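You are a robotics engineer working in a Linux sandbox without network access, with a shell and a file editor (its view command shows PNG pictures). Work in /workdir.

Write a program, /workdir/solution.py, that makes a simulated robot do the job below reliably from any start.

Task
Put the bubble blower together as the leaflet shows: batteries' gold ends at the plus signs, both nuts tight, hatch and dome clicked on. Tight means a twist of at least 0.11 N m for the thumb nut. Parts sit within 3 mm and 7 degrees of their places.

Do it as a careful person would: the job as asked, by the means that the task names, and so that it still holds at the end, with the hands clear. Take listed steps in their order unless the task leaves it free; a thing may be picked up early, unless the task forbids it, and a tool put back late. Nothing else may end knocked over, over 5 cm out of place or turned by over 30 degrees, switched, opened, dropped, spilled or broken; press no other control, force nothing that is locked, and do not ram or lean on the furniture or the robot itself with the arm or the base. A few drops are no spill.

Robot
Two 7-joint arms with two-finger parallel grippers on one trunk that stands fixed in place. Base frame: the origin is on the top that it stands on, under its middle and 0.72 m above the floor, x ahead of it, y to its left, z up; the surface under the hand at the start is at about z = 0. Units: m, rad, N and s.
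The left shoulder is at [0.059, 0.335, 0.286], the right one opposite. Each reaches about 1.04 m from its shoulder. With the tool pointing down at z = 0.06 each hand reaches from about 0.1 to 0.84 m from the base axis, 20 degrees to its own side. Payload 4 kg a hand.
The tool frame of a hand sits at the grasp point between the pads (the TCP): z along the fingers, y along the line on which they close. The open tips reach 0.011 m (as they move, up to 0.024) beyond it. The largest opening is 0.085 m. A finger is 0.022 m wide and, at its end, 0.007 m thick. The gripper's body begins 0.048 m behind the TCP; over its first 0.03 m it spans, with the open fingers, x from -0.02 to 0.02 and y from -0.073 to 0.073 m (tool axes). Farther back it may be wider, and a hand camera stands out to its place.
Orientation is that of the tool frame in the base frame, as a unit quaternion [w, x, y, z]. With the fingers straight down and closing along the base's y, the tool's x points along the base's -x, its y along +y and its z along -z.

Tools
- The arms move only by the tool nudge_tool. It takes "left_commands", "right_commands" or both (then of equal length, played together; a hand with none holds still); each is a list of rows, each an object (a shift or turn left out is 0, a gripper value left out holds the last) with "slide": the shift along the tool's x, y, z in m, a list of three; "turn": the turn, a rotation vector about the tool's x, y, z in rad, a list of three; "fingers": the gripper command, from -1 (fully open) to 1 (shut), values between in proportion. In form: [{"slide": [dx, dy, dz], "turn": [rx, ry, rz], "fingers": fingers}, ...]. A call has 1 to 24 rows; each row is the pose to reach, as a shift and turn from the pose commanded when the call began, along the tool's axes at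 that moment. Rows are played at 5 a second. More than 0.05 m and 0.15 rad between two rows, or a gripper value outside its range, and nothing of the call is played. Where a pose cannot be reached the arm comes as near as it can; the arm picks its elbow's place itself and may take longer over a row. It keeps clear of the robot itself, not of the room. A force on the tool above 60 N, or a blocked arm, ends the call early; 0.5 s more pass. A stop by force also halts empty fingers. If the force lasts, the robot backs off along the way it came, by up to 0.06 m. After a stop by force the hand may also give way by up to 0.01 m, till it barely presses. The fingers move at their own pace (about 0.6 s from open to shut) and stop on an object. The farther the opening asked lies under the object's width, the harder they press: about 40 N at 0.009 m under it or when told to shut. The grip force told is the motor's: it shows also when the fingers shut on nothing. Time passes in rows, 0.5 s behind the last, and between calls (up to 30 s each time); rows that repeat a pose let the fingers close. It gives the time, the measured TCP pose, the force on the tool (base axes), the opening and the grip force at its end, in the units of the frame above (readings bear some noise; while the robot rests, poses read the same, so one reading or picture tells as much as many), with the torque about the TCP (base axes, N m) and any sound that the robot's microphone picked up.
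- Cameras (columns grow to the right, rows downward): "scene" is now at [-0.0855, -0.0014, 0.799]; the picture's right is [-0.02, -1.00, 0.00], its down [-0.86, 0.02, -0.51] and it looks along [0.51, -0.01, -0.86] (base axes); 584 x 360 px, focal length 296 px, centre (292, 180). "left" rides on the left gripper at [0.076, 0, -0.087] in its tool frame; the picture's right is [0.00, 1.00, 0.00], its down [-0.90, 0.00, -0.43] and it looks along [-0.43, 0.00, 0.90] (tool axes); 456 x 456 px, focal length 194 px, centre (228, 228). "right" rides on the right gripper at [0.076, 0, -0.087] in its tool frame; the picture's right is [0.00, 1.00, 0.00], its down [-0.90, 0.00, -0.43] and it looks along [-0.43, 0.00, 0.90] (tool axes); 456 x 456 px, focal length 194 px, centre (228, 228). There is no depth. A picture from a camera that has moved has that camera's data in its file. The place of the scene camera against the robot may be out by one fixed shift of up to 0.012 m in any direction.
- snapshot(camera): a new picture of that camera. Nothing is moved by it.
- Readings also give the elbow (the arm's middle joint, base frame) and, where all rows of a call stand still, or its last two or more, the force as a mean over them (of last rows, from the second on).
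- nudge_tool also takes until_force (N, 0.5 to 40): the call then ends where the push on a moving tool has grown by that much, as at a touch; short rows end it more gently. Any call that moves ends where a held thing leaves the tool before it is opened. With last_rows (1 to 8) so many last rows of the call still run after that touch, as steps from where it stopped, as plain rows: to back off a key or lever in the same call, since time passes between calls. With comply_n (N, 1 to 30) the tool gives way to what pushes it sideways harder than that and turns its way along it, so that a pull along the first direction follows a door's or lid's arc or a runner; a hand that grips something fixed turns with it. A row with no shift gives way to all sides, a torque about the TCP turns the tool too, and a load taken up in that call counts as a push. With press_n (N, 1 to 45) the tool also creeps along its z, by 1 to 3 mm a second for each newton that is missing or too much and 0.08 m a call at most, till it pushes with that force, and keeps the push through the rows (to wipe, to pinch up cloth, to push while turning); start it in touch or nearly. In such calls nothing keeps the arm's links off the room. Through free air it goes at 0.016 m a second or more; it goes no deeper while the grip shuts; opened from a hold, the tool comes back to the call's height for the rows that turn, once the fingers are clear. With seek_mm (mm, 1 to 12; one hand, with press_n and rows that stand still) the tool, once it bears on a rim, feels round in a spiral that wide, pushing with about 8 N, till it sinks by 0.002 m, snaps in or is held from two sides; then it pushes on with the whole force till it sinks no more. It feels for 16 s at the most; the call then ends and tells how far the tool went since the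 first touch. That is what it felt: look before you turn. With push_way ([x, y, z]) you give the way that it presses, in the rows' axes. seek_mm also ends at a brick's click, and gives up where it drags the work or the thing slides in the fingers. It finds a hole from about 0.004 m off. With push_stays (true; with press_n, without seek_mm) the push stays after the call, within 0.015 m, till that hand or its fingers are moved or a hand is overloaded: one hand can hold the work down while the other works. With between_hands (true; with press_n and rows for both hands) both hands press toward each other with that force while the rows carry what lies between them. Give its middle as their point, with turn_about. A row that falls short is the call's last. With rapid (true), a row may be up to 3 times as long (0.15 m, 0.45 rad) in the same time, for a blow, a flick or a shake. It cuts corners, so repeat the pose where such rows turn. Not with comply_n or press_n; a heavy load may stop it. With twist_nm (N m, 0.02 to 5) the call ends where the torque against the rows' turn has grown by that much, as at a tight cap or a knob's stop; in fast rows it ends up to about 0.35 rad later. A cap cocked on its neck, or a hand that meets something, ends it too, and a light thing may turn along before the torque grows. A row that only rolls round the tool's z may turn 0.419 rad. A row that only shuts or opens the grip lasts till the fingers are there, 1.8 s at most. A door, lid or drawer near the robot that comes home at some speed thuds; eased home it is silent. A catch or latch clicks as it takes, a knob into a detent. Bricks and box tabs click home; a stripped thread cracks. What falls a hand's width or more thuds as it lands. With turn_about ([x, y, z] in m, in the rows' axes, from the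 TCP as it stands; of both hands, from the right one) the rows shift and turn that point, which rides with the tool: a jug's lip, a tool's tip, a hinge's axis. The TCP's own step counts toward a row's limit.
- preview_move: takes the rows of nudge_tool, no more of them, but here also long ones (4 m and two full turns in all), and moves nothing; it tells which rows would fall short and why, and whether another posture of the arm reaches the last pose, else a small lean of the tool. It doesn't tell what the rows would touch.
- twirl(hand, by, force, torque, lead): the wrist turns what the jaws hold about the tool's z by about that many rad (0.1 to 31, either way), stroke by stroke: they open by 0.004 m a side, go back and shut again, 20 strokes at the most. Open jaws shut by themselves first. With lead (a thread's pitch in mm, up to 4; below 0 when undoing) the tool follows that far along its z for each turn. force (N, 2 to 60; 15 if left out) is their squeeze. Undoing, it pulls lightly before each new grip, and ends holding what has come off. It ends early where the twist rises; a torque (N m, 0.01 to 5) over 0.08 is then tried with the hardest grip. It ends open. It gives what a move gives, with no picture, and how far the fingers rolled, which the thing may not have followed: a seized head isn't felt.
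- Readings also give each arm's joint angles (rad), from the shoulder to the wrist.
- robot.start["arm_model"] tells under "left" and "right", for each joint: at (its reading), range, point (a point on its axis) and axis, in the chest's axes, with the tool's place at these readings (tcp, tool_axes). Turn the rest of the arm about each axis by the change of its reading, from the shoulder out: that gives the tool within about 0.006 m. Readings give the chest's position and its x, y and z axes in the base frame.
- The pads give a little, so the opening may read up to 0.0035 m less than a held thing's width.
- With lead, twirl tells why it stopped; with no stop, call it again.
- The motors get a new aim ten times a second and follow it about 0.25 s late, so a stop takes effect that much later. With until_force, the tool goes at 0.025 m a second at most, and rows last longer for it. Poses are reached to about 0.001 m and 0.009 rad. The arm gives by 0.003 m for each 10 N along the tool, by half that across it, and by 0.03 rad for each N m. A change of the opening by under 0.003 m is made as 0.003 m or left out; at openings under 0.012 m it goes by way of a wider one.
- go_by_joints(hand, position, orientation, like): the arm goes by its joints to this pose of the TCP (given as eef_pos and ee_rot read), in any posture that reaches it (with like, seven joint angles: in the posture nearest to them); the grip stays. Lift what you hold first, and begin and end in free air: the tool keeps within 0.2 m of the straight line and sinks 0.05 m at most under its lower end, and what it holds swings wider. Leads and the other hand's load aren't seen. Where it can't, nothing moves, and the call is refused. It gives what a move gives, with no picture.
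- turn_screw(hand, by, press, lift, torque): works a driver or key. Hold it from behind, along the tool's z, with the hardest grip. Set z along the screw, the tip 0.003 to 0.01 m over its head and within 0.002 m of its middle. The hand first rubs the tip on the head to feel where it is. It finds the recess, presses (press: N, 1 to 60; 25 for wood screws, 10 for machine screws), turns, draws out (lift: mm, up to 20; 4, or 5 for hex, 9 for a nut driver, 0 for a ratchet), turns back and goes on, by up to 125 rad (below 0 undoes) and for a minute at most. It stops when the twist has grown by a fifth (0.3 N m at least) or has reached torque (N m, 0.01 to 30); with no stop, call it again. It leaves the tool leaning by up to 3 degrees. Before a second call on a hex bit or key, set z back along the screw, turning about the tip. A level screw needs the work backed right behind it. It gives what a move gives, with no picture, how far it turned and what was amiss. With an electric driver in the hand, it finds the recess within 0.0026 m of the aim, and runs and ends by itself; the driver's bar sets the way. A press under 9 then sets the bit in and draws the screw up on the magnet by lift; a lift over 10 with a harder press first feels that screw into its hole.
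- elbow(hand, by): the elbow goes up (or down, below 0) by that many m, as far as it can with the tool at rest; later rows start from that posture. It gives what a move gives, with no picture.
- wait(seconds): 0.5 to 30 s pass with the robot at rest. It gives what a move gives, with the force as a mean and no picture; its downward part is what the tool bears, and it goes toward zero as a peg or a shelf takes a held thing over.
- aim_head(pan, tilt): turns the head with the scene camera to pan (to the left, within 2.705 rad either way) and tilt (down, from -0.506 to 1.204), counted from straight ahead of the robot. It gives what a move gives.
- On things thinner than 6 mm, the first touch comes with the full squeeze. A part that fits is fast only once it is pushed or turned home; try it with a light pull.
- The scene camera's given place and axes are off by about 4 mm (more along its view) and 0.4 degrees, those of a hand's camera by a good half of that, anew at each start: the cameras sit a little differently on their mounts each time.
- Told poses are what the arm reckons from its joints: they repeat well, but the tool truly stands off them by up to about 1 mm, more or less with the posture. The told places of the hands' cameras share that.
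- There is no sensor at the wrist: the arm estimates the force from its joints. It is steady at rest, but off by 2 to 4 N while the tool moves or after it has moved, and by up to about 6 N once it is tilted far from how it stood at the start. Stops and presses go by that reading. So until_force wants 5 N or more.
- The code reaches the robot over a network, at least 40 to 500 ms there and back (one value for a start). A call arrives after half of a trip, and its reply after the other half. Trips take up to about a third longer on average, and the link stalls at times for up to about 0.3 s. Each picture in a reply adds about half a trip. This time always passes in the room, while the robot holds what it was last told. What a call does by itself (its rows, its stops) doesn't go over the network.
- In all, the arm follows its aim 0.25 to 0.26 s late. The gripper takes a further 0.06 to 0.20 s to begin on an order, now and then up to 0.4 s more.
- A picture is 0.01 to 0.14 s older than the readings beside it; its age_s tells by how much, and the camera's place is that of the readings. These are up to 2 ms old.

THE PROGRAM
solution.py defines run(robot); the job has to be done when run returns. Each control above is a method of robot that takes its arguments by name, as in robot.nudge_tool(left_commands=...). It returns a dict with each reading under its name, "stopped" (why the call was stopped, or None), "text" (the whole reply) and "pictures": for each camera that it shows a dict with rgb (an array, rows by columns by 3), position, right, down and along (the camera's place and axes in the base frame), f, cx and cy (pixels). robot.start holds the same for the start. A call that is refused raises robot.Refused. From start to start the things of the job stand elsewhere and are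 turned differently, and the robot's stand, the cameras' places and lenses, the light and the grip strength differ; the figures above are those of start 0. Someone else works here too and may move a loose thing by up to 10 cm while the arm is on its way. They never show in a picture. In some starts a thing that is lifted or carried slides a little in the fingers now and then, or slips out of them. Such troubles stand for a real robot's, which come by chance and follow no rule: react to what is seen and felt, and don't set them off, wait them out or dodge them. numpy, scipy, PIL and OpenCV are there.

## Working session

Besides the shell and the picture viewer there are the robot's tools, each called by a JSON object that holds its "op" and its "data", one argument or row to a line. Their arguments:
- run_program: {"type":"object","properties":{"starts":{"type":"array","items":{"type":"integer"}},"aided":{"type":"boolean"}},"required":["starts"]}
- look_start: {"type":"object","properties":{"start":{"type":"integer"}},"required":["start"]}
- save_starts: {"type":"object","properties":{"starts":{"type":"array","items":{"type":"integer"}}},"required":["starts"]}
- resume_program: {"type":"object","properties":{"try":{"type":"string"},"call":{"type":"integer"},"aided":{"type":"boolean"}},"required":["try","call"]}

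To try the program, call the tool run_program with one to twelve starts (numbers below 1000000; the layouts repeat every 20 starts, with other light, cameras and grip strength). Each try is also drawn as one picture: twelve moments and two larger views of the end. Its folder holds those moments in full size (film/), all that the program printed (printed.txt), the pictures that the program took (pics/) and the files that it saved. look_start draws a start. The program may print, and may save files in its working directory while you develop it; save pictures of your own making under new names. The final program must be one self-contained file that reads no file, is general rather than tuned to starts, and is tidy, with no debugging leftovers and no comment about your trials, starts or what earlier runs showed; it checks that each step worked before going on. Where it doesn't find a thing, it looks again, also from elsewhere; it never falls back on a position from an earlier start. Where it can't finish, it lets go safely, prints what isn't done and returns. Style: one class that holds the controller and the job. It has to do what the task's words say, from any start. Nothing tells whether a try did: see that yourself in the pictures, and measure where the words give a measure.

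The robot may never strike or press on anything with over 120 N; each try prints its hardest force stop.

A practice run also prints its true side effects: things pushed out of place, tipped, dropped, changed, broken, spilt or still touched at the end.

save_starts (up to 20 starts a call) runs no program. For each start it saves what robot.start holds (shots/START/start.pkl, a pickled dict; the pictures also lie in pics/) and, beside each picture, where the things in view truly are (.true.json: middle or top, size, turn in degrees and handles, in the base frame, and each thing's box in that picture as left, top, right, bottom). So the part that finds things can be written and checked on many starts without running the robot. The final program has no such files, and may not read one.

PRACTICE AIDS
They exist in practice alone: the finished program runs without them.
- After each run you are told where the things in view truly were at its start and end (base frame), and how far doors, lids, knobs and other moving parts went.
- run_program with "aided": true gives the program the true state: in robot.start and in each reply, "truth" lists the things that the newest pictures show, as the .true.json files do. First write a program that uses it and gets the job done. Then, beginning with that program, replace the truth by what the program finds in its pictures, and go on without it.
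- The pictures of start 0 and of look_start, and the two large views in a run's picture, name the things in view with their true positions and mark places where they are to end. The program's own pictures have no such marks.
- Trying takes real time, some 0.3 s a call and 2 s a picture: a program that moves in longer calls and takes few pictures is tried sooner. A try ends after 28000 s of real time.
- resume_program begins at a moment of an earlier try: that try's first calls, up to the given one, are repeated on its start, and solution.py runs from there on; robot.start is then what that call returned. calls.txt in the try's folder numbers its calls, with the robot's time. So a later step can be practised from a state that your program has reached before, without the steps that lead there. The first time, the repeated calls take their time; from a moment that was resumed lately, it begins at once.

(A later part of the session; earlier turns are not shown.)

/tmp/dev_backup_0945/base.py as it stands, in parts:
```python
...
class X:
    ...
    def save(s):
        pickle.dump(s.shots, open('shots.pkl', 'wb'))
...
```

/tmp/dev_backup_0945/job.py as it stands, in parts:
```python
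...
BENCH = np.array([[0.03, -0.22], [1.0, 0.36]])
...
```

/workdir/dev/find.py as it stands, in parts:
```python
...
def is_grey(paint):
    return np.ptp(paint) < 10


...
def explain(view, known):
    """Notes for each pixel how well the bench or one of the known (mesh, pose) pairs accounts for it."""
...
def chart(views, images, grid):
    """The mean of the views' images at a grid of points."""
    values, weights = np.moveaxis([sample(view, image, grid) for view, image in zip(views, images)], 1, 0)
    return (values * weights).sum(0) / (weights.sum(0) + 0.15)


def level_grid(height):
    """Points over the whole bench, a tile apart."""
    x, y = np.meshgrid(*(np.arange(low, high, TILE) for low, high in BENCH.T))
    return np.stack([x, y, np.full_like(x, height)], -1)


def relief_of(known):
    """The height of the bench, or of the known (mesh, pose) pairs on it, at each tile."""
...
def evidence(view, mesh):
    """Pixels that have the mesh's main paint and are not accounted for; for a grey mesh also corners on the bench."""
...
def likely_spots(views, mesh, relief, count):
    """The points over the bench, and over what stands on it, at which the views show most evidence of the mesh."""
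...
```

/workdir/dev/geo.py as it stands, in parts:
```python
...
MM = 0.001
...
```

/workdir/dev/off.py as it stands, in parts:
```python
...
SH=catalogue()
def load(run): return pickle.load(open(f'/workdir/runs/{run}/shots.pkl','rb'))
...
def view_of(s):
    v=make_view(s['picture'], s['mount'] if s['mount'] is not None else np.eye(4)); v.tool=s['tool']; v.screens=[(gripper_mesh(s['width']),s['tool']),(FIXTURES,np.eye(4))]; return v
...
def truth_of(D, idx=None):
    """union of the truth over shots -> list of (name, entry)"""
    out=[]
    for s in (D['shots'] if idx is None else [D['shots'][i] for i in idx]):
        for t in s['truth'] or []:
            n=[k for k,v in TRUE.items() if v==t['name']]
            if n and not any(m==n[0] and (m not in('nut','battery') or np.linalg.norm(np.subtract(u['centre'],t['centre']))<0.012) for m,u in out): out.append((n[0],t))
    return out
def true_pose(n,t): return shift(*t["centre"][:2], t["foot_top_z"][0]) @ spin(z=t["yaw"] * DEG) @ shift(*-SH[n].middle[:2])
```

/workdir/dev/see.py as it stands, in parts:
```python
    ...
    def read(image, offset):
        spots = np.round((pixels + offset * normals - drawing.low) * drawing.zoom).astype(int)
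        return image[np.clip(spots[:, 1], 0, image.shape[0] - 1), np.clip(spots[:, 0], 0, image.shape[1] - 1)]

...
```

```bash
cd /workdir && cat dev/job.py
```

```text
# ---------------------------------------------------------------- the job

MAT_TOP = 0.006
PITCH = 1 * MM
MAT = np.array([[0.09, -0.19], [0.95, 0.135]])
BENCH = np.array([[0.03, -0.22], [1.0, 0.36]])
SWEEPS = [[(0.82, 0.10, 15, 30), (0.82, -0.08, 15, 35), (0.54, -0.13, 90, 0), (0.54, 0.02, 90, 0), (0.54, 0.18, 90, 0),
           (0.24, 0.20, 90, 0), (0.24, 0.04, 90, 0), (0.24, -0.12, 90, 0)]]


def upright(yaw, tilt=0.0):
    """The tool pointing down with its camera looking along yaw, and leaning that way by tilt."""
    return spin(z=yaw) @ spin(y=-tilt) @ DOWN


def raised(pose, by):
    return shift(z=by) @ pose


def middle_of(thing):
    return apply(thing.pose, thing.mesh.middle)


class Assembler:
    """Finds the parts of the bubble blower and puts them together as the leaflet shows."""

    def __init__(self, robot):
        self.robot = robot
        chest = frame(robot.start["chest axes"], robot.start["chest position"])
        self.arms = {hand: read_arm(robot.start["arm_model"][hand], chest) for hand in HANDS}
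        self.shapes = catalogue()
        self.things, self.body, self.load, self.hand = [], None, None, None
        self.tools, self.mounts, self.eyes = {}, {}, {hand: [] for hand in HANDS}
        self.note(robot.start)
        for hand in HANDS:
            self.eyes[hand].append(step_of(inverse(self.tools[hand]) @ told_pose(robot.start["pictures"][hand])))

    # ------------------------------------------------------------ moving

    def note(self, reply):
        self.state = reply
        for hand in HANDS:
            w, x, y, z = reply[hand + "_ee_rot"]
            self.tools[hand] = frame(Rotation.from_quat([x, y, z, w]).as_matrix().T, reply[hand + "_eef_pos"])
        self.carry()

    def carry(self):
        if self.load:
            self.load.thing.pose = self.tool @ self.load.pose

    @property
    def tool(self):
        return self.tools[self.hand]

    @property
    def width(self):
        return self.state[self.hand + "_width"]

    def joints(self, hand):
        return np.array(self.state[hand + "_joint angles"])

    def play(self, poses, width=None, **options):
        """Plays poses of the working hand as rows. Tells whether all of them ran."""
        fingers = {} if width is None else {"fingers": float(np.clip(1 - 2 * width / WIDEST, -1, 1))}
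        for batch in np.array_split(poses, math.ceil(len(poses) / 24)):
            steps = [step_of(inverse(self.tool) @ pose).tolist() for pose in batch]
            rows = [{"slide": step[:3], "turn": step[3:], **fingers} for step in steps]
            self.note(self.robot.nudge_tool(**{self.hand + "_commands": rows}, **options))
            if self.state["stopped"]:
                self.log("stopped", self.state["stopped"])  # dev
                return False
        return True

    def glide(self, target, step=0.02, **options):
        return self.play(line(self.tool, target, step), **options)

    def set_fingers(self, width):
        self.play([self.tool], width)

    def obstacles(self, hand, without=None):
        """Points on the things, and on widened hulls of the trunk, the arms' feet, the other arm and the leaflet."""
        skipped = (without, self.load and self.load.thing)
        clouds = [apply(thing.pose, thing.mesh.cloud) for thing in self.things
                  if not any(thing is other for other in skipped)]
        clouds += [tube(np.zeros(3), np.array([0, 0, 0.08]), 0.06), tube(np.zeros(3), np.array([0, 0, 0.8]), 0.045)]
        for name, arm in self.arms.items():
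            tool, points, _ = forward(arm, self.joints(name))
            chain = [points[0] * [1, 1, 0], points[1]]
            if name != hand:
                chain += [points[3], points[5], tool[:3, 3]] if name != self.hand else [points[1] + [0, 0, 0.4]]
            clouds += [tube(a, b, 0.07) for a, b in zip(chain, chain[1:])]
        along, up = np.meshgrid(np.arange(0.3, 0.77, 0.015), np.arange(0, 0.29, 0.015))
        return np.vstack(clouds + [np.column_stack([along.ravel(), -0.205 - 0.5 * up.ravel(), up.ravel()])])

    def room_at(self, tool, width, points):
        """The clearance of the working hand and of what it holds."""
        room = clearance(tool, width, points)
        if self.load:
            local = apply(inverse(tool @ self.load.pose), points)
            room = min(room, box_distance(self.load.thing.mesh.box[None], local))
        return room

    def foot_at(self, tool, width):
        """The height of the lowest point of the working hand or of what it holds."""
        foot = lowest(tool, width)
        return min(foot, apply(tool @ self.load.pose, self.load.thing.mesh.corners)[:, 2].min()) if self.load else foot

    def runs(self, poses):
        """Whether the working arm can follow these poses from where it stands."""
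        arm, joints = self.arms[self.hand], self.joints(self.hand)
        needed = min(0.03, slack(arm, joints) - 0.02)
        for pose in poses:
            joints, reached = follow(arm, joints, pose)
            if not reached or slack(arm, joints) < needed:
                return False
        return True

    def route(self, target, width):
        """Legs up, across and down that keep the hand and its load clear of everything, or None."""
        points, start = self.obstacles(self.hand), self.tool
        widths = {round(self.width, 3), round(width, 3)}
        step = 0.03 if self.load else 0.048
        long_way = -1 if swing_and_roll(start, target)[1] > 0 else 1
        centre = np.array([0.4, 0.4 * self.arms[self.hand].points[0, 1]])
        for detour, level in itertools.product((False, True), (0.044, 0.052, 0.062, 0.075, 0.1, 0.15)):
            first, last = [raised(pose, max(0, level - self.foot_at(pose, width))) for pose in (start, target)]
            ends = [first.copy(), last.copy()]
            for pose in ends if detour else []:
                pose[:3, 3] = *centre, max(first[2, 3], last[2, 3])
            for laps in (0, long_way):
                across = line(*ends, step, laps)
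                if detour:
                    across = line(first, ends[0], step) + across + line(ends[1], last, step)
                probes = [pose for a, b in zip([first] + across, across) for pose in line(a, b, 0.016)]
                legs = [line(start, first, 0.02) if first[2, 3] > start[2, 3] + 2 * MM else [], across,
                        line(last, target, 0.02) if last[2, 3] > target[2, 3] + 2 * MM else []]
                if self.runs(sum(legs, [])) and all(self.room_at(pose, opening, points) > 7 * MM
                                                    for pose in probes for opening in widths):
                    return legs
        return None

    def straighten(self):
        """Brings a drifted elbow back up. An empty arm that has swung over goes by its joints, high above the table."""
        hand = self.hand
        self.note(self.robot.elbow(hand=hand, by=0.3))
        if abs(self.joints(hand)[2]) > 1.4 and not self.load and self.glide(raised(self.tool, 0.36 - self.tool[2, 3]), 0.045):
            self.log("untwist", self.joints(hand).round(2))  # dev
            self.note(self.robot.go_by_joints(hand=hand, position=self.state[hand + "_eef_pos"],
                                              orientation=self.state[hand + "_ee_rot"],
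                                              like=posture(self.arms[hand], self.tool)[0].tolist()))

    def travel(self, target, width=None):
        """Takes the working hand to a pose, setting its fingers on the way. Tells whether it got there."""
        joints = self.joints(self.hand)
        legs = self.route(target, self.width if width is None else width)
        if not legs or abs(joints[2]) > 0.6 and abs(joints[1]) > 0.2:
            self.log("elbow", joints.round(2), bool(legs))  # dev
            self.straighten()
            legs = self.route(target, self.width if width is None else width)
        if not legs:
            self.log("no route", target[:3, 3].round(3))  # dev
            return False
        up, across, down = legs
        if up and not self.play(up):
            return False
        if self.load and len(across) > 2:
            across = line(self.tool, across[0], 0.016) + across[1:-1] + line(across[-2], across[-1], 0.016)
        if self.play(across + (across[-1:] + down if down else []), width):
            miss = step_of(inverse(self.tool) @ target)
            return np.linalg.norm(miss[:3]) < 5 * MM and np.linalg.norm(miss[3:]) < 2 * DEG
        return False

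    def park(self):
        side = np.sign(self.arms[self.hand].points[0, 1])
        for yaw in (40, 80, 120):
            if self.travel(shift(0.48, 0.55 * side, 0.36) @ upright(side * yaw * DEG), WIDEST):
                return
        raise RuntimeError(f"the {self.hand} hand cannot get out of the way")

    def use(self, hand):
        """Makes this the working hand, with the other one out of the way."""
        if hand != self.hand:
            self.hand = HANDS[1 - HANDS.index(hand)]
            self.park()
            self.hand = hand

    # ------------------------------------------------------------ looking

    def eye(self, hand):
        """The told pose of a hand's camera in its tool's frame."""
        return stepped(np.mean(self.eyes[hand], 0))

    def look(self):
        """A view from the working hand. The camera's told place also gives the tool's pose more finely."""
        reply = self.robot.snapshot(camera=self.hand)
        view = make_view(reply["pictures"][self.hand], self.mounts.get(self.hand, np.eye(4)))
        if self.hand not in self.mounts:
            self.eyes[self.hand].append(step_of(inverse(self.tool) @ view.told))
        view.tool = self.tools[self.hand] = view.told @ inverse(self.eye(self.hand))
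        view.screens = [(gripper_mesh(self.width), view.tool)]
        self.carry()
        self.seen(view, reply)  # dev
        return view

    def viewpoint(self, point, distance, yaw, tilt):
        """The tool's pose that puts a point in the free upper part of the picture."""
        pose, eye = upright(yaw, tilt), self.eye(self.hand)
        return shift(*(point - apply(pose @ eye, distance * unit(np.array([0, -0.35, 1]))))) @ pose

    def others(self, thing):
        """The things that may hide a thing or stand behind it."""
        reach = np.linalg.norm(thing.mesh.box[1] - thing.mesh.middle) + 0.03
        return [(other.mesh, other.pose) for other in self.things if other is not thing and np.linalg.norm(
            (middle_of(other) - middle_of(thing))[:2]) < reach + np.linalg.norm(other.mesh.box[1] - other.mesh.middle)]

    def place_body(self, pose):
        moved = pose @ inverse(self.body.pose)
        for thing in self.things:
            if thing.fitted:
                thing.pose = pose if thing is self.body else moved @ thing.pose

    def calibrate(self):
        """Looks at the body from several sides to find how the working hand's camera sits on its mount."""
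        body, views = self.body, []
        arm, point = self.arms[self.hand], middle_of(self.body)
        outward = math.atan2(*(point - arm.points[0])[1::-1])
        side = np.sign(arm.points[0, 1])
        for turn, tilt in ((35, 20), (110, 0), (200, -12)):
            target = self.viewpoint(point, 0.2, outward + side * turn * DEG, tilt * DEG)
            target = shift(*(0.05 * target[:3, 0] * [-1, -1, 0])) @ target
            for _ in range(6):
                if posture(arm, target)[1] < 0.1:
                    target = shift(*(0.025 * unit((arm.points[0] - point) * [1, 1, 0]))) @ target
            if self.travel(target, WIDEST):
                views.append(self.look())
        pose, mount, share = fit_mount(views, body.mesh, raised(body.pose, MAT_TOP - body.pose[2, 3]),
                                       spread(4, 0.3, 0.1, 2), self.others(body))
        self.log("mount", self.hand, len(views), self.say(mount), round(share, 2))  # dev
        self.show("cal", views, body.mesh, pose, self.others(body))  # dev
        if len(views) < 2 or share < 0.4:
            return False
        self.mounts[self.hand] = mount
        self.place_body(pose)
        return True

    def survey(self):
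        views = []
        for x, y, yaw, tilt in SWEEPS[0]:
            if self.travel(self.viewpoint(np.array([x, y, 0.0]), 0.26, yaw * DEG, tilt * DEG), WIDEST):
                views.append(self.look())
        self.discover(views)

    # ------------------------------------------------------------ choosing grips

    def holds(self, mesh, tilt):
        """Poses of the tool in a part's frame that grip it, leaning about the line on which the fingers close."""
        for way in mesh.grips:
            for yaw, height in itertools.product(way.yaws, way.heights):
                corner = -np.sign(tilt) * min(1, abs(tilt) / 0.5) * 7 * MM
                pose = upright(yaw, tilt) @ shift(x=corner, z=4 * MM - tip_of(way.width))
                pose = shift(way.x, way.y, height - lowest(pose, way.width)) @ pose
                yield Bag(pose=pose, width=way.width, cost=abs(tilt) / (12 * DEG) + 0.15 * (height - way.heights[0]) / MM)

    def strain(self, hand, tool, width, points, needed):
        """How awkward a pose of the hand is, and its last joint's angle. None if it is out of reach or touches."""
        joints, free = posture(self.arms[hand], tool)
        if free < 0.08 or posture(self.arms[hand], raised(tool, 0.07))[1] < 0.04:
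            return None
        room = clearance(tool, width, points)
        return Bag(cost=0.12 / free + 4 / (1 + room / MM), roll=joints[6]) if room >= needed else None

    def picks(self, thing, pose, hand, tilt):
        """The grips by which a hand can take the thing where it has this pose."""
        points = self.obstacles(hand, thing)
        for hold in self.holds(thing.mesh, tilt):
            for gap, extra in ((14 * MM, 0), (6 * MM, 1.5)):
                strain = self.strain(hand, pose @ hold.pose, hold.width + gap, points, 1.5 * MM)
                if strain:
                    cost = hold.cost + strain.cost + extra + 0.2 * abs(strain.roll - self.joints(hand)[6])
                    yield Bag(hand=hand, hold=hold.pose, width=hold.width, gap=gap, roll=strain.roll,
                              cost=cost + (2.0 if hand != self.hand else 0.0))
                    break

    def direct(self, thing, pose, place, hand, tilt):
        """The cheapest way to take the thing from a pose straight into its place, or None."""
        best, mesh = None, thing.mesh
        points = self.obstacles(hand, thing)
        ends = {}
        for pick in sorted(self.picks(thing, pose, hand, tilt), key=lambda pick: pick.cost):
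            for turn in range(mesh.seats):
                if best and pick.cost + 0.3 > best.cost:
                    return best
                goal = place @ spin(z=2 * math.pi * turn / mesh.seats)
                tool = raised(self.body.pose @ goal @ pick.hold, mesh.path[-1, 2])
                key = (tool[:3] / [0.01, 0.01, 0.01, MM]).round().astype(int).tobytes(), pick.width
                if key not in ends:
                    ends[key] = self.strain(hand, tool, pick.width + 4 * MM, points, 0.6 * MM)
                if ends[key]:
                    facing = tool[:3, 0] @ unit(middle_of(self.body) - tool[:3, 3])
                    cost = pick.cost + ends[key].cost + 0.3 * abs(ends[key].roll - pick.roll) + 0.3 * (1 - facing)
                    if not best or cost < best.cost:
                        best = Bag(**{**vars(pick), "cost": cost, "goal": goal})
        return best

    def plan(self, thing, place):
        """A grip for the thing: one that goes straight to its place if there is one, else one to bring it nearer."""
        hands = sorted(HANDS, key=lambda hand: hand != self.hand)
        tilts = [0] + [sign * tilt * DEG for tilt in (12, 24, 36) for sign in (1, -1)]
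        for tilt in tilts if thing.mesh.name in ("battery", "cover") else tilts[:1]:
            ways = [way for way in (self.direct(thing, thing.pose, place, hand, tilt) for hand in hands) if way]
            if ways:
                return min(ways, key=lambda way: way.cost)
        picks = [pick for hand in hands for tilt in tilts for pick in self.picks(thing, thing.pose, hand, tilt)]
        return Bag(**vars(min(picks, key=lambda pick: pick.cost)), goal=None) if picks else None

    def free_spot(self, thing, place):
        """A pose on the mat at which the held thing can be put down and taken again with the tool upright."""
        points = self.obstacles(self.hand)
        taken = cKDTree(points[points[:, 2] < 0.07, :2])
        mesh, here = thing.mesh, middle_of(thing)
        spots = [np.array([x, y]) for x in np.arange(0.22, 0.72, 0.02) for y in np.arange(-0.14, 0.1, 0.02)]
        spots.sort(key=lambda spot: np.linalg.norm(spot - here[:2]) + 1.2 * np.linalg.norm(spot - middle_of(self.body)[:2]))
        margin = 0.012 if mesh.name == "cover" else 0.035
        for spot, turn in itertools.product(spots, (0, 30, -30, 60, -60, 90, -90, 135, -135, 180)):
            pose = shift(*spot, MAT_TOP) @ spin(z=yaw_of(thing.pose) + turn * DEG) @ shift(*-mesh.middle[:2])
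            flat = apply(pose, mesh.cloud)[:, :2]
            if (flat < MAT[0]).any() or (flat > MAT[1]).any() or taken.query(flat)[0].min() < margin:
                continue
            if self.strain(self.hand, pose @ inverse(self.load.pose), self.width + 14 * MM, points, 4 * MM) and any(
                    self.direct(thing, pose, place, hand, 0) for hand in HANDS):
                return pose
        return None

    # ------------------------------------------------------------ taking and placing

    def take(self, thing, way):
        """Looks closely at the thing and grips it. Tells whether the hand holds it."""
        mesh, opening = thing.mesh, way.width + way.gap
        grasp = thing.pose @ way.hold
        back = -unit(grasp[:3, 0] * [1, 1, 0])
        for aside in (0.06, 0.03, 0.0):
            target = shift(*(aside * back + [0, 0, 0.05])) @ grasp
            if posture(self.arms[self.hand], target)[1] > 0.05 and self.travel(target, opening):
                break
        else:
            return False
        views = [self.look()]
        guess = thing.pose
        pose, share = fit(views, mesh, guess, spread(3, 1, 0.7, 5), self.others(thing), COARSE)
        self.show("look", views, mesh, pose, self.others(thing), share)  # dev
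        if share < 0.45:
            thing.lost = True
            return False
        thing.pose = pose
        grasp = pose @ way.hold
        above = raised(grasp, apply(pose, mesh.corners)[:, 2].max() + 8 * MM - lowest(grasp, opening))
        if not self.glide(above, 0.03) or not self.glide(grasp, 0.005, until_force=12):
            self.glide(above)
            return False
        views.append(self.look())
        pose, share = fit(views, mesh, pose, spread(1, 0.7, 0.5, 2), self.others(thing))
        self.show("near", views[1:], mesh, pose, self.others(thing), share)  # dev
        thing.pose = pose
        self.set_fingers(0.0)
        view = self.look()
        held = inverse(view.tool) @ pose
        centre = apply(held, [mesh.grips[0].x, mesh.grips[0].y, 0])
        guess = view.tool @ shift(y=-centre[1]) @ held
        pose, share = fit([view], mesh, guess, spread(0.8, 0.1, 0.3, 2), self.others(thing))
        self.show("held", [view], mesh, pose, self.others(thing), share)  # dev
        self.log("width", self.width, way.width, self.state[self.hand + "_grasp_force"], "in hand", self.say(inverse(view.tool) @ pose @ way.hold))  # dev
        if not -4 * MM < self.width - way.width < 1.5 * MM or share < 0.35:
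            self.set_fingers(opening)
            self.glide(above)
            return False
        thing.pose = pose
        self.load = Bag(thing=thing, pose=inverse(view.tool) @ pose, width=self.width, opening=way.width + 4 * MM)
        return True

    def check_load(self, view):
        """Measures the held part anew. Tells whether it still sits in the fingers as it was taken."""
        thing = self.load.thing
        if abs(self.width - self.load.width) > 2.5 * MM:
            return False
        pose, share = fit([view], thing.mesh, thing.pose, spread(0.8, 0.1, 0.5, 2), self.others(thing))
        moved = apart(view, thing.mesh, pose, thing.pose)
        self.show("load", [view], thing.mesh, pose, self.others(thing), share, round(moved, 2))  # dev
        if share < 0.35 or moved > 1.2:
            return False
        self.load.pose = inverse(view.tool) @ pose
        self.carry()
        return True

    def let_go(self, opening, rise):
        self.load = None
        self.set_fingers(opening)
        self.glide(raised(self.tool, rise), 0.012)

    def put_down(self, place):
        """Stands the held part on a free spot of the mat."""
        thing = self.load.thing
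        spot = self.free_spot(thing, place)
        self.log("spot", spot is not None and self.say(spot))  # dev
        if spot is None or not self.travel(raised(spot, 10 * MM) @ inverse(self.load.pose)):
            raise RuntimeError(f"found no way to put the {thing.mesh.name} down")
        self.glide(raised(spot, -1 * MM) @ inverse(self.load.pose), 0.002, until_force=6)
        thing.pose = raised(thing.pose, MAT_TOP - thing.pose[2, 3])
        self.let_go(self.load.opening + 10 * MM, 0.04)

    def refit_body(self, views, sigmas, rounds):
        pose, share = fit(views, self.body.mesh, self.body.pose, sigmas, self.others(self.body), rounds)
        self.show("body", views[-1:], self.body.mesh, pose, self.others(self.body), share, self.say(inverse(self.body.pose) @ pose))  # dev
        if share > 0.4:
            self.place_body(pose)
        return share > 0.4

    def overlook(self, goal):
        """A pose from which the body shows beside the held part."""
        thing, body = self.load.thing, self.body
        tool = raised(body.pose @ goal, max(0.056 - goal[2, 3], 0.024)) @ inverse(self.load.pose)
        back = -unit(tool[:3, 0] * [1, 1, 0])
        aside = np.cross(back, [0, 0, 1])
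        options = [0.03 * back, 0 * back] if thing.mesh.name != "cover" else [
            far * back + side * aside + [0, 0, 0.03] for far in (0.14, 0.1, 0) for side in (0, 0.12, -0.12)]
        return [shift(*option) @ tool for option in options if posture(self.arms[self.hand], shift(*option) @ tool)[1] > 0.05]

    def insert(self, goal):
        """Brings the held part over its place and lowers it in. Tells whether it got to the bottom."""
        thing = self.load.thing
        mesh = thing.mesh
        if not any(self.travel(target) for target in self.overlook(goal)):
            return False
        views = [self.look()]
        if not self.check_load(views[0]) or not self.refit_body(views, spread(3, 1, 0.2, 1.5), COARSE):
            return False

        def tool_at(point, offset=(0, 0)):
            return self.body.pose @ shift(*offset) @ goal @ shift(*point) @ inverse(self.load.pose)

        hover = mesh.path[0] + [0, 0, 2.5 * MM]
        over = raised(tool_at(hover), self.tool[2, 3] - tool_at(hover)[2, 3])
        self.play(line(self.tool, over, 0.03) + [over] + line(over, tool_at(hover), 0.012))
        for offset in np.array([(0, 0), (0, 0), (0.6, 0), (-0.6, 0), (0, 0.6), (0, -0.6)]) * MM:
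            views.append(self.look())
            if not self.check_load(views[-1]):
                return False
            self.refit_body(views, spread(1, 0.5, 0.15, 0.5), FINE)
            poses = [tool_at(point, offset) for point in mesh.path]
            self.play(poses[:1] * 2 + sum((line(a, b, 0.005) for a, b in zip(poses, poses[1:])), []), until_force=7)
            force = self.state[self.hand + "_contact_force"]  # dev
            view = self.look()
            gap = self.tool[2, 3] - poses[-1][2, 3]
            self.log("insert", offset, self.say(inverse(self.body.pose @ goal) @ thing.pose), force, "tool", ((inverse(poses[-1]) @ self.tool)[:3, 3] * 1000).round(2))  # dev
            self.check_load(view)  # dev
            if mesh.name == "nut":
                return self.tighten(goal)
            if mesh.name in ("dome", "hatch"):
                return self.click(goal)
            if gap < 3 * MM:
                return True
            self.glide(tool_at(hover), 0.005)
            views = []
        return False

    def tighten(self, goal):
        self.load.thing.pose = self.body.pose @ goal
        for by in (31, 12, 3):
            self.note(self.robot.twirl(hand=self.hand, by=by, force=15, torque=0.15, lead=1.0))
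            self.log("twirl", self.extra(), self.state["stopped"], self.say(self.tool), self.state[self.hand + "_contact_force"], self.state[self.hand + "_moment"])  # dev
            self.log(self.state["text"][:300], "...", self.state["text"][-300:])  # dev
            view = self.look()
            self.refit_body([view], spread(3, 0.5, 0.15, 3), COARSE)
            self.log(self.truth("nut"), [t for t in self.last_truth if "nut" in t["name"] or "body" in t["name"]])  # dev
        return True

    def click(self, goal):
        self.glide(raised(self.tool, -14 * MM), 0.001, until_force=25)
        self.log(self.state["text"][:200], "...", self.state["text"][-200:])  # dev
        self.log("click", self.extra(), self.state["stopped"], self.say(self.tool), self.state[self.hand + "_contact_force"])  # dev
        return True

    def install(self, name, place):
        """Puts one part of this kind into its place."""
        for _ in range(6):
            loose = [thing for thing in self.things if thing.mesh.name == name and not thing.fitted and not thing.lost]
            if not loose:
                self.things = [thing for thing in self.things if not thing.lost]
                self.survey()
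                continue
            thing = min(loose, key=lambda thing: np.linalg.norm(middle_of(thing) - middle_of(self.body)))
            way = self.plan(thing, place)
            self.log("==", name, way and (way.hand, round(way.cost, 1), way.goal is not None, self.say(thing.pose @ way.hold)))  # dev
            if not way:
                break
            self.use(way.hand)
            if way.hand not in self.mounts and not self.calibrate():
                raise RuntimeError("the body does not show clearly")
            if not self.take(thing, way):
                continue
            if way.goal is None or not self.insert(way.goal):
                if self.width < self.load.width - 5 * MM:
                    self.load, thing.lost = None, True
                else:
                    self.put_down(place)
                continue
            self.let_go(self.load.opening, 0.045)
            view = self.look()
            self.refit_body([view], spread(1.5, 0.5, 0.15, 1), FINE)
            thing.pose, share = fit([view], thing.mesh, self.body.pose @ way.goal, spread(0.7, 1.5, 1.5, 3), self.others(thing))
            self.show("seated", [view], thing.mesh, thing.pose, self.others(thing), share, self.say(inverse(self.body.pose @ way.goal) @ thing.pose), self.truth(name))  # dev
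            thing.fitted = True
            return
        raise RuntimeError(f"the {name} is not in its place")

    def work(self):
        self.use("left")
        self.look()
        self.survey()
        if not self.calibrate():
            raise RuntimeError("the body does not show clearly")
        self.assemble(0)

    def assemble(self, first):
        for name, place in LEAFLET[first:]:
            self.install(name, place)
        self.park()
```

```bash
cd /workdir && cat dev/devhooks.py dev/mk.py dev/off.py dev/lg.sh /tmp/f1.py; ls runs
```

```text
import pickle, time, traceback, os
TRUE = {"body": "bubble blower body", "cover": "bubble blower cover", "switch": "toy switch", "speaker": "toy speaker", "motor": "toy motor", "nozzle": "bubble nozzle", "tank": "soap tank", "pump": "soap pump", "trigger": "toy trigger", "fan": "fan wheel", "small gear": "small gear", "large gear": "large gear", "battery": "battery", "nut": "thumb nut", "dome": "gold dome", "hatch": "battery hatch"}
np.set_printoptions(suppress=True, linewidth=200, legacy="1.25")
LOG = open("log.txt", "w")

class Dev(Assembler):
    shots, fits, last_truth = [], [], []
    def log(self, *a):
        print(f"[{self.state.get('t', 0):.0f}|{self.robot.n}]", *a, file=LOG, flush=True)
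    def extra(self):
        return {k: v for k, v in self.state.items() if not k.startswith(("left_", "right_", "chest", "head")) and k not in ("t", "text", "pictures", "truth", "stopped") and "joints allow" not in k}
    def say(self, T):
        return f"{(T[:3, 3] * 1000).round(1)} yaw {yaw_of(T if T[2, 2] > 0 else T @ DOWN) / DEG:.1f} tilt {tilt_of(T if T[2, 2] > 0 else T @ DOWN) / DEG:.1f}"
    def seen(self, view, reply):
        view.n = len(self.shots)
        self.last_truth = reply.get("truth") or []
        self.shots.append(dict(picture=reply["pictures"][self.hand], hand=self.hand, tool=view.tool, width=self.width, truth=reply.get("truth"), call=self.robot.n, mount=self.mounts.get(self.hand)))
    def truth(self, name):
        b = [t for t in self.last_truth if t["name"] == TRUE["body"]]
        if not b: return ""
        B = shift(*b[0]["centre"]) @ spin(z=b[0]["yaw"] * DEG) @ shift(*-self.shapes["body"].middle)
        return [((apply(inverse(B), t["centre"]) * 1000).round(1).tolist(), round(wrap(t["yaw"] - b[0]["yaw"], 360)), t["tilt"]) for t in self.last_truth if t["name"] == TRUE[name]]
    def show(self, label, views, mesh, pose, others, *extra):
        self.log("  ", label, mesh.name, f"#{views[-1].n if views else None}", self.say(pose), *[round(e, 2) if isinstance(e, float) else e for e in extra])
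        self.fits.append(dict(label=label, views=[v.n for v in views], name=mesh.name, pose=pose, others=[(getattr(m, 'name', None), p) for m, p in others], extra=extra))
    if TRUTH:
      def discover(self, views):
        for v in views:
            for t in self.shots[v.n]["truth"] or []:
                name = [k for k, n in TRUE.items() if n == t["name"]]
                if not name: continue
                mesh = self.shapes[name[0]]
                pose = shift(*t["centre"][:2], t["foot_top_z"][0]) @ spin(z=t["yaw"] * DEG) @ shift(*-mesh.middle[:2])
                if not any(o.mesh is mesh and (mesh.name not in ("nut", "battery") or np.linalg.norm(middle_of(o) - t["centre"]) < 0.02) for o in self.things):
                    self.things.append(Bag(mesh=mesh, pose=pose, fitted=name[0] == "body", lost=False))
                    if name[0] == "body": self.body = self.things[-1]
    def snap(self):
        keep = {k: v for k, v in vars(self).items() if k not in ("robot", "shapes", "things", "body", "load", "state", "checkpoints", "shots", "fits")}
        return pickle.dumps(dict(things=[(t.mesh.name, {k: v for k, v in vars(t).items() if k != 'mesh'}) for t in self.things], vars=keep, state={k: v for k, v in self.state.items() if k != "pictures"}))
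    def restore(self, robot, blob):
        c = pickle.loads(blob)
        self.robot, self.shapes, self.load, self.state = robot, catalogue(), None, c["state"]
        vars(self).update(c["vars"])
        self.things = [Bag(mesh=self.shapes[n], **v) for n, v in c["things"]]
        self.body = [t for t in self.things if t.mesh.name == "body"][0]
        for t in self.things: t.pose = frame(t.pose[:3, :3].T, t.pose[:3, 3])
    def install(self, name, place):
        self.step = [k for k, (n, p) in enumerate(LEAFLET) if p is place][0]
        if self.step >= STOP: raise SystemExit
        self.checkpoints[self.robot.n] = self.snap()
        self.log("CHECKPOINT", self.step, name)
        super().install(name, place)

class Counter:
    def __init__(self, robot, n=0): self.r, self.n, self.start, self.Refused = robot, n, robot.start, robot.Refused
    def __getattr__(self, k):
        def call(**kw):
            r = getattr(self.r, k)(**kw); self.n += 1
            for key in r:
                if "sound" in key or "heard" in key: print(f"[{r.get('t', 0):.0f}|{self.n}] SOUND", k, key, r[key], file=LOG, flush=True)
            return r
        return call

def run(robot):
    t0, c0 = time.time(), time.process_time()
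    try:
        if RESUME:
            job = Dev.__new__(Dev); job.checkpoints = {}
            job.restore(Counter(robot, RESUME[1]), RESUME[2])
            if EXPERIMENT: experiment(job)
            else: job.assemble(job.step)
        else:
            job = Dev(Counter(robot)); job.checkpoints = {}
            experiment(job) if EXPERIMENT else job.work()
        end = "done"
    except SystemExit:
        end = "halted"
    except Exception as e:
        traceback.print_exc(file=LOG); end = repr(e)
    LOG.flush()
    pickle.dump(dict(shots=job.shots, fits=job.fits, checkpoints=job.checkpoints), open("shots.pkl", "wb"))
    print(end, "wall", round(time.time() - t0), "cpu", round(time.process_time() - c0))
"""mk.py dev [truth] [resume=RUN:CALL] [stop=N] [exp=FILE]   |   mk.py final"""
import sys, pickle, re, os
os.chdir('/workdir')
mods=[m for m in ('geo','shapes','see','find','arm','job') if os.path.exists(f'dev/{m}.py')]
src=''.join(open(f'dev/{m}.py').read() for m in mods)
opt=dict(a.partition('=')[::2] for a in sys.argv[2:])
if sys.argv[1]=='final':
    src=''.join(l for l in src.splitlines(True) if not l.rstrip().endswith('# dev'))
    src=open('dev/head.py').read()+src+open('dev/tail.py').read()
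else:
    res=None
    if 'resume' in opt:
        run,call=opt['resume'].split(':'); res=(run,int(call),max((k,v) for k,v in pickle.load(open(f'runs/{run}/shots.pkl','rb'))['checkpoints'].items() if k<=int(call))[1])
    src+=f"\nTRUTH={'truth' in opt}\nRESUME={res!r}\nSTOP={opt.get('stop',99)}\nEXPERIMENT={'exp' in opt}\n"+open('dev/devhooks.py').read()
    if 'exp' in opt: src+=open(opt['exp']).read()
compile(src,'solution.py','exec')
open('solution.py','w').write(src); print(len(src.splitlines()),'lines')
"""offline access to checkpoints"""
import sys, pickle, os, numpy as np, time
os.chdir('/tmp')
mods=[m for m in ('geo','shapes','see','find','arm','job') if os.path.exists(f'/workdir/dev/{m}.py')]
TRUTH=False;RESUME=None;STOP=99;EXPERIMENT=False
for m in mods+['devhooks']: exec(compile(open(f'/workdir/dev/{m}.py').read(),f'/workdir/dev/{m}.py','exec'))
LOG=sys.stdout
sys.path.insert(0,'/workdir/dev')
from util import bright, crop, sheet
SH=catalogue()
def load(run): return pickle.load(open(f'/workdir/runs/{run}/shots.pkl','rb'))
def job_at(run,call):
    j=Dev.__new__(Dev); j.restore(Bag(n=call),load(run)['checkpoints'][call]); return j
def view_of(s):
    v=make_view(s['picture'], s['mount'] if s['mount'] is not None else np.eye(4)); v.tool=s['tool']; v.screens=[(gripper_mesh(s['width']),s['tool']),(FIXTURES,np.eye(4))]; return v
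def tile(v, mesh, pose, others=(), label='', size=380, r=None, at=None, gain=1.4):
    c=project(v, apply(pose,mesh.corners)); mid=(c.min(0)+c.max(0))/2 if at is None else project(v,apply(pose,np.array(at)*MM))
    r=r or min(228,max(30,(c.max(0)-c.min(0)).max()*0.7))
    im=crop(bright(np.clip(v.rgb,0,255),gain),mid,r,size).copy()
    m=edge_marks(v,mesh,pose,others); _,px,_=place_marks(v,m,pose)
    for p in (px-mid)*size/(2*r)+size/2: cv2.circle(im,(int(round(p[0]*4)),int(round(p[1]*4))),4,(255,0,255),-1,cv2.LINE_AA,2)
    cv2.putText(im,label,(3,14),0,0.45,(255,0,0),1); return im
def getfit(D,n,lab):
    f=[f for f in D['fits'] if f['views'] and f['views'][-1]==n and f['label']==lab][0]
    return view_of(D['shots'][n]), SH[f['name']], f['pose'], [(SH[a],p) for a,p in f['others'] if a]
def truth_of(D, idx=None):
    """union of the truth over shots -> list of (name, entry)"""
    out=[]
    for s in (D['shots'] if idx is None else [D['shots'][i] for i in idx]):
        for t in s['truth'] or []:
            n=[k for k,v in TRUE.items() if v==t['name']]
            if n and not any(m==n[0] and (m not in('nut','battery') or np.linalg.norm(np.subtract(u['centre'],t['centre']))<0.012) for m,u in out): out.append((n[0],t))
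    return out
def true_pose(n,t): return shift(*t["centre"][:2], t["foot_top_z"][0]) @ spin(z=t["yaw"] * DEG) @ shift(*-SH[n].middle[:2])
#!/bin/bash
# lg.sh RUN [pattern]
grep -E "${2:-.}" /workdir/runs/$1/log.txt | sed 's/; the commanded pose.*//; s/stopped stopped in/STOP/; s/the force on the tool changed by as much as was asked/force/; s/np.float64//g; s/  */ /g' | cut -c1-${3:-190}
exec(open('/workdir/dev/off.py').read())
verbose='-v' in sys.argv
for run in [a for a in sys.argv[1:] if a[0]!='-']:
  D=load(run); TT=truth_of(D)
  views=[view_of(s) for s in D['shots'][1:]]
  t0=time.time()
  for v in views: explain(v,[])
  def err(f):
    c=apply(f.pose,f.mesh.middle); L=[(np.linalg.norm(c[:2]-t['centre'][:2]),n,t) for n,t in TT]; d,n,t=min(L,key=lambda x:x[0])
    dy=wrap(yaw_of(f.pose)/DEG-t['yaw'],360/f.mesh.looks) if f.mesh.looks and t['tilt']<30 else 0
    f.ok=n==f.mesh.name and d<0.004 and abs(dy)<5 and abs(tilt_of(f.pose)/DEG-t['tilt'])<(6 if n!='battery' else 14)
    return f"{f.mesh.name:10s} sc {f.score:6.1f} sh {f.share:.2f} at {(c*1000).round()} tilt {tilt_of(f.pose)/DEG:.0f} | "+(f"{n} d {d*1000:.0f} dz {(c[2]-t['centre'][2])*1000:.0f} dyaw {dy:.0f} tilt {t['tilt']}" if d<0.03 else '-')
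  things=[]
  for n in ('body','cover'):
    F=locate_shell(views,SH[n],MAT_TOP,[]); f=max(F,key=lambda f:f.share); e=err(f)
    if verbose or not f.ok: print(e)
    things.append(f)
  for group in ([n for n in SH if n not in ('body','cover') and not is_grey(SH[n].paints[0])],[n for n in SH if is_grey(SH[n].paints[0])]):
    known=[(t.mesh,t.pose) for t in things]; relief=relief_of(known)
    for v in views: explain(v,known)
    finds=[]
    for n in group:
        m=SH[n]
        for k,p in enumerate(likely_spots(views,m,relief,5)):
            F=locate(views,m,p,relief,[])
            if F: F[0].rest=[(round(f.score),round(tilt_of(f.pose)/DEG)) for f in F[1:] if differ(m,f.pose,F[0].pose)>0.4][:2]; F[0].k=k; finds.append(F[0])
    for f in sorted(finds,key=lambda f:-f.score):
        c=apply(f.pose,f.mesh.middle)
        free=all(np.linalg.norm(c-apply(t.pose,t.mesh.middle))>0.7*max(f.mesh.radius,t.mesh.radius) for t in things[2:])
        if free and sum(t.mesh is f.mesh for t in things)<f.mesh.count:
            things.append(f); e=err(f)
            if verbose or not f.ok or f.share<0.55 or f.k>3 or (f.rest and f.rest[0][0]>f.score-8): print(e,f.k,f.rest)
        elif free and (f.share>0.45 or f.score>40): print('   spare',err(f))
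  print(run,len(things),'time',round(time.time()-t0))
002_start0
003_start1
004_start0
005_start0
006_start16
007_start0
008_start0
008_start1
008_start2
009_start20
009_start21
009_start25
009_start28
010_start21
011_start20
011_start21
011_start28
012_start28
013_start28
014_start20
015_start20
016_start20
017_start20
018_start20
019_start20
020_start20
021_start20
022_start20
023_start100
023_start101
023_start104
023_start107
023_start109
023_start111
023_start112
023_start114
023_start118
023_start119
024_start101
```

```bash
cd /workdir && python - <<'E'
s=open('dev/job.py').read()
a=s.index('MAT_TOP = 0.006'); b=s.index('def upright')
s=s[:a]+'''PITCH = 0.8 * MM
SWEEP = [(0.52, -0.07, 0), (0.68, -0.07, 15), (0.84, -0.05, 32), (0.84, 0.12, 38), (0.67, 0.13, 22), (0.52, 0.15, 8),
         (0.36, 0.15, 0), (0.19, 0.15, -15), (0.19, -0.07, -22), (0.36, -0.07, -10)]


'''+s[b:]
open('dev/job.py','w').write(s)
E
python /tmp/f1.py 023_start107 -v
```

```text
body       sc 5608.3 sh 0.74 at [513.  47.  30.] tilt 0 | body d 1 dz 1 dyaw -0 tilt 0
cover      sc 4762.0 sh 0.77 at [813.  69.  27.] tilt 0 | cover d 1 dz 1 dyaw -0 tilt 0
hatch      sc  774.0 sh 0.79 at [165. -41.  16.] tilt 0 | hatch d 1 dz 0 dyaw -0 tilt 0 0 [(694, 179), (690, 179)]
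tank       sc  397.3 sh 0.76 at [271.  52.  19.] tilt 0 | tank d 1 dz -1 dyaw 0 tilt 0 0 [(350, 0), (315, 180)]
nozzle     sc  375.6 sh 0.79 at [259. -45.  19.] tilt 1 | nozzle d 1 dz -1 dyaw -0 tilt 0 0 [(269, 89), (208, 53)]
fan        sc  359.1 sh 0.65 at [331.  39.  14.] tilt 1 | fan d 1 dz -1 dyaw -0 tilt 0 0 [(175, 180), (126, 180)]
nut        sc  208.8 sh 0.79 at [ 230. -107.   12.] tilt 0 | nut d 1 dz -2 dyaw -1 tilt 0 0 [(191, 180), (120, 90)]
switch     sc  189.6 sh 0.71 at [119. 163.   5.] tilt 90 | switch d 1 dz -1 dyaw 0 tilt 90 0 [(179, 90), (161, 90)]
dome       sc  183.6 sh 0.67 at [ 607. -140.   12.] tilt 0 | - 0 [(130, 180)]
large gear sc  183.4 sh 0.74 at [342. 151.  13.] tilt 19 | large gear d 1 dz -0 dyaw -2 tilt 18 0 [(65, 76), (64, 135)]
pump       sc  153.0 sh 0.75 at [266. 158.  16.] tilt 27 | pump d 1 dz -0 dyaw 1 tilt 27 0 [(120, 118), (114, 152)]
nut        sc  152.7 sh 0.78 at [ 298. -148.   13.] tilt 0 | nut d 1 dz -1 dyaw -2 tilt 0 1 []
small gear sc  149.5 sh 0.71 at [230. 108.  14.] tilt 0 | small gear d 1 dz -1 dyaw 1 tilt 0 3 [(59, 115), (59, 115)]
battery    sc  139.3 sh 0.73 at [757. -86.  12.] tilt 0 | battery d 2 dz -1 dyaw 0 tilt 9 0 [(53, 0), (39, 0)]
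battery    sc  122.5 sh 0.73 at [842. -86.  13.] tilt 1 | battery d 2 dz -0 dyaw 0 tilt 9 1 [(39, 0), (14, 0)]
trigger    sc  157.0 sh 0.78 at [126.  55.  18.] tilt 0 | trigger d 1 dz -1 dyaw -0 tilt 0 3 [(54, 90), (46, 160)]
speaker    sc  100.2 sh 0.75 at [344.  94.  17.] tilt 0 | speaker d 1 dz -0 dyaw 0 tilt 0 1 [(36, 180)]
   spare trigger    sc   77.9 sh 0.41 at [ 978. -168.   17.] tilt 35 | -
   spare trigger    sc   59.0 sh 0.37 at [1068. -224.   10.] tilt 156 | -
motor      sc  -18.9 sh 0.27 at [1062. -225.   28.] tilt 90 | - 4 [(-24, 90), (-33, 90)]
023_start107 18 time 38
```

```bash
cd /workdir && cat > /tmp/f2.py <<'E'
exec(open('/workdir/dev/off.py').read())
run=sys.argv[1]
D=load(run); TT=truth_of(D)
views=[view_of(s) for s in D['shots'][1:]]
known=[(SH[n],true_pose(n,t)) for n,t in TT if not is_grey(SH[n].paints[0]) and t['tilt']<10]
for v in views: explain(v,known)
g=level_grid(0.013)
rgb=np.stack([chart(views,[np.ascontiguousarray(v.rgb[...,k]) for v in views],g) for k in range(3)],-1)
ims=[rgb*1.3]
relief=relief_of(known)
for n in ('motor','speaker','trigger'):
    e=chart(views,[evidence(v,SH[n]) for v in views],g)
    im=np.repeat(e[...,None],3,2)*255
    im=np.ascontiguousarray(im)
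    for k,p in enumerate(likely_spots(views,SH[n],relief,7)):
        c=((p[:2]-BENCH[0])/TILE).astype(int); cv2.circle(im,tuple(map(int,c)),10,(255,0,0) if k<3 else (0,255,0),1); print(n,k,p.round(3))
    print([t['centre'] for m,t in TT if m==n])
    ims.append(im)
ims=[cv2.resize(np.clip(i[::-1],0,255).astype(np.uint8),None,fx=2,fy=2) for i in ims]
from PIL import Image
Image.fromarray(np.vstack([np.hstack(ims[:2]),np.hstack(ims[2:])])).save('/workdir/pics/ev.png')
E
python /tmp/f2.py 023_start107
```

```text
motor 0 [ 1.02  -0.204  0.013]
motor 1 [ 0.987 -0.177  0.013]
motor 2 [0.345 0.093 0.013]
motor 3 [0.123 0.066 0.013]
motor 4 [ 1.047 -0.237  0.013]
motor 5 [ 0.345 -0.084  0.013]
motor 6 [ 1.047 -0.171  0.013]
[[0.346, -0.072, 0.014]]
speaker 0 [0.123 0.072 0.013]
speaker 1 [0.345 0.09  0.013]
speaker 2 [ 1.023 -0.21   0.013]
speaker 3 [0.126 0.036 0.013]
speaker 4 [ 0.999 -0.195  0.013]
speaker 5 [ 0.345 -0.09   0.013]
speaker 6 [ 0.975 -0.177  0.013]
[[0.343, 0.093, 0.017]]
trigger 0 [ 1.02  -0.204  0.013]
trigger 1 [ 0.984 -0.183  0.013]
trigger 2 [0.345 0.093 0.013]
trigger 3 [0.123 0.069 0.013]
trigger 4 [ 1.047 -0.237  0.013]
trigger 5 [ 1.02  -0.162  0.013]
trigger 6 [ 0.345 -0.084  0.013]
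[[0.126, 0.054, 0.019]]
```

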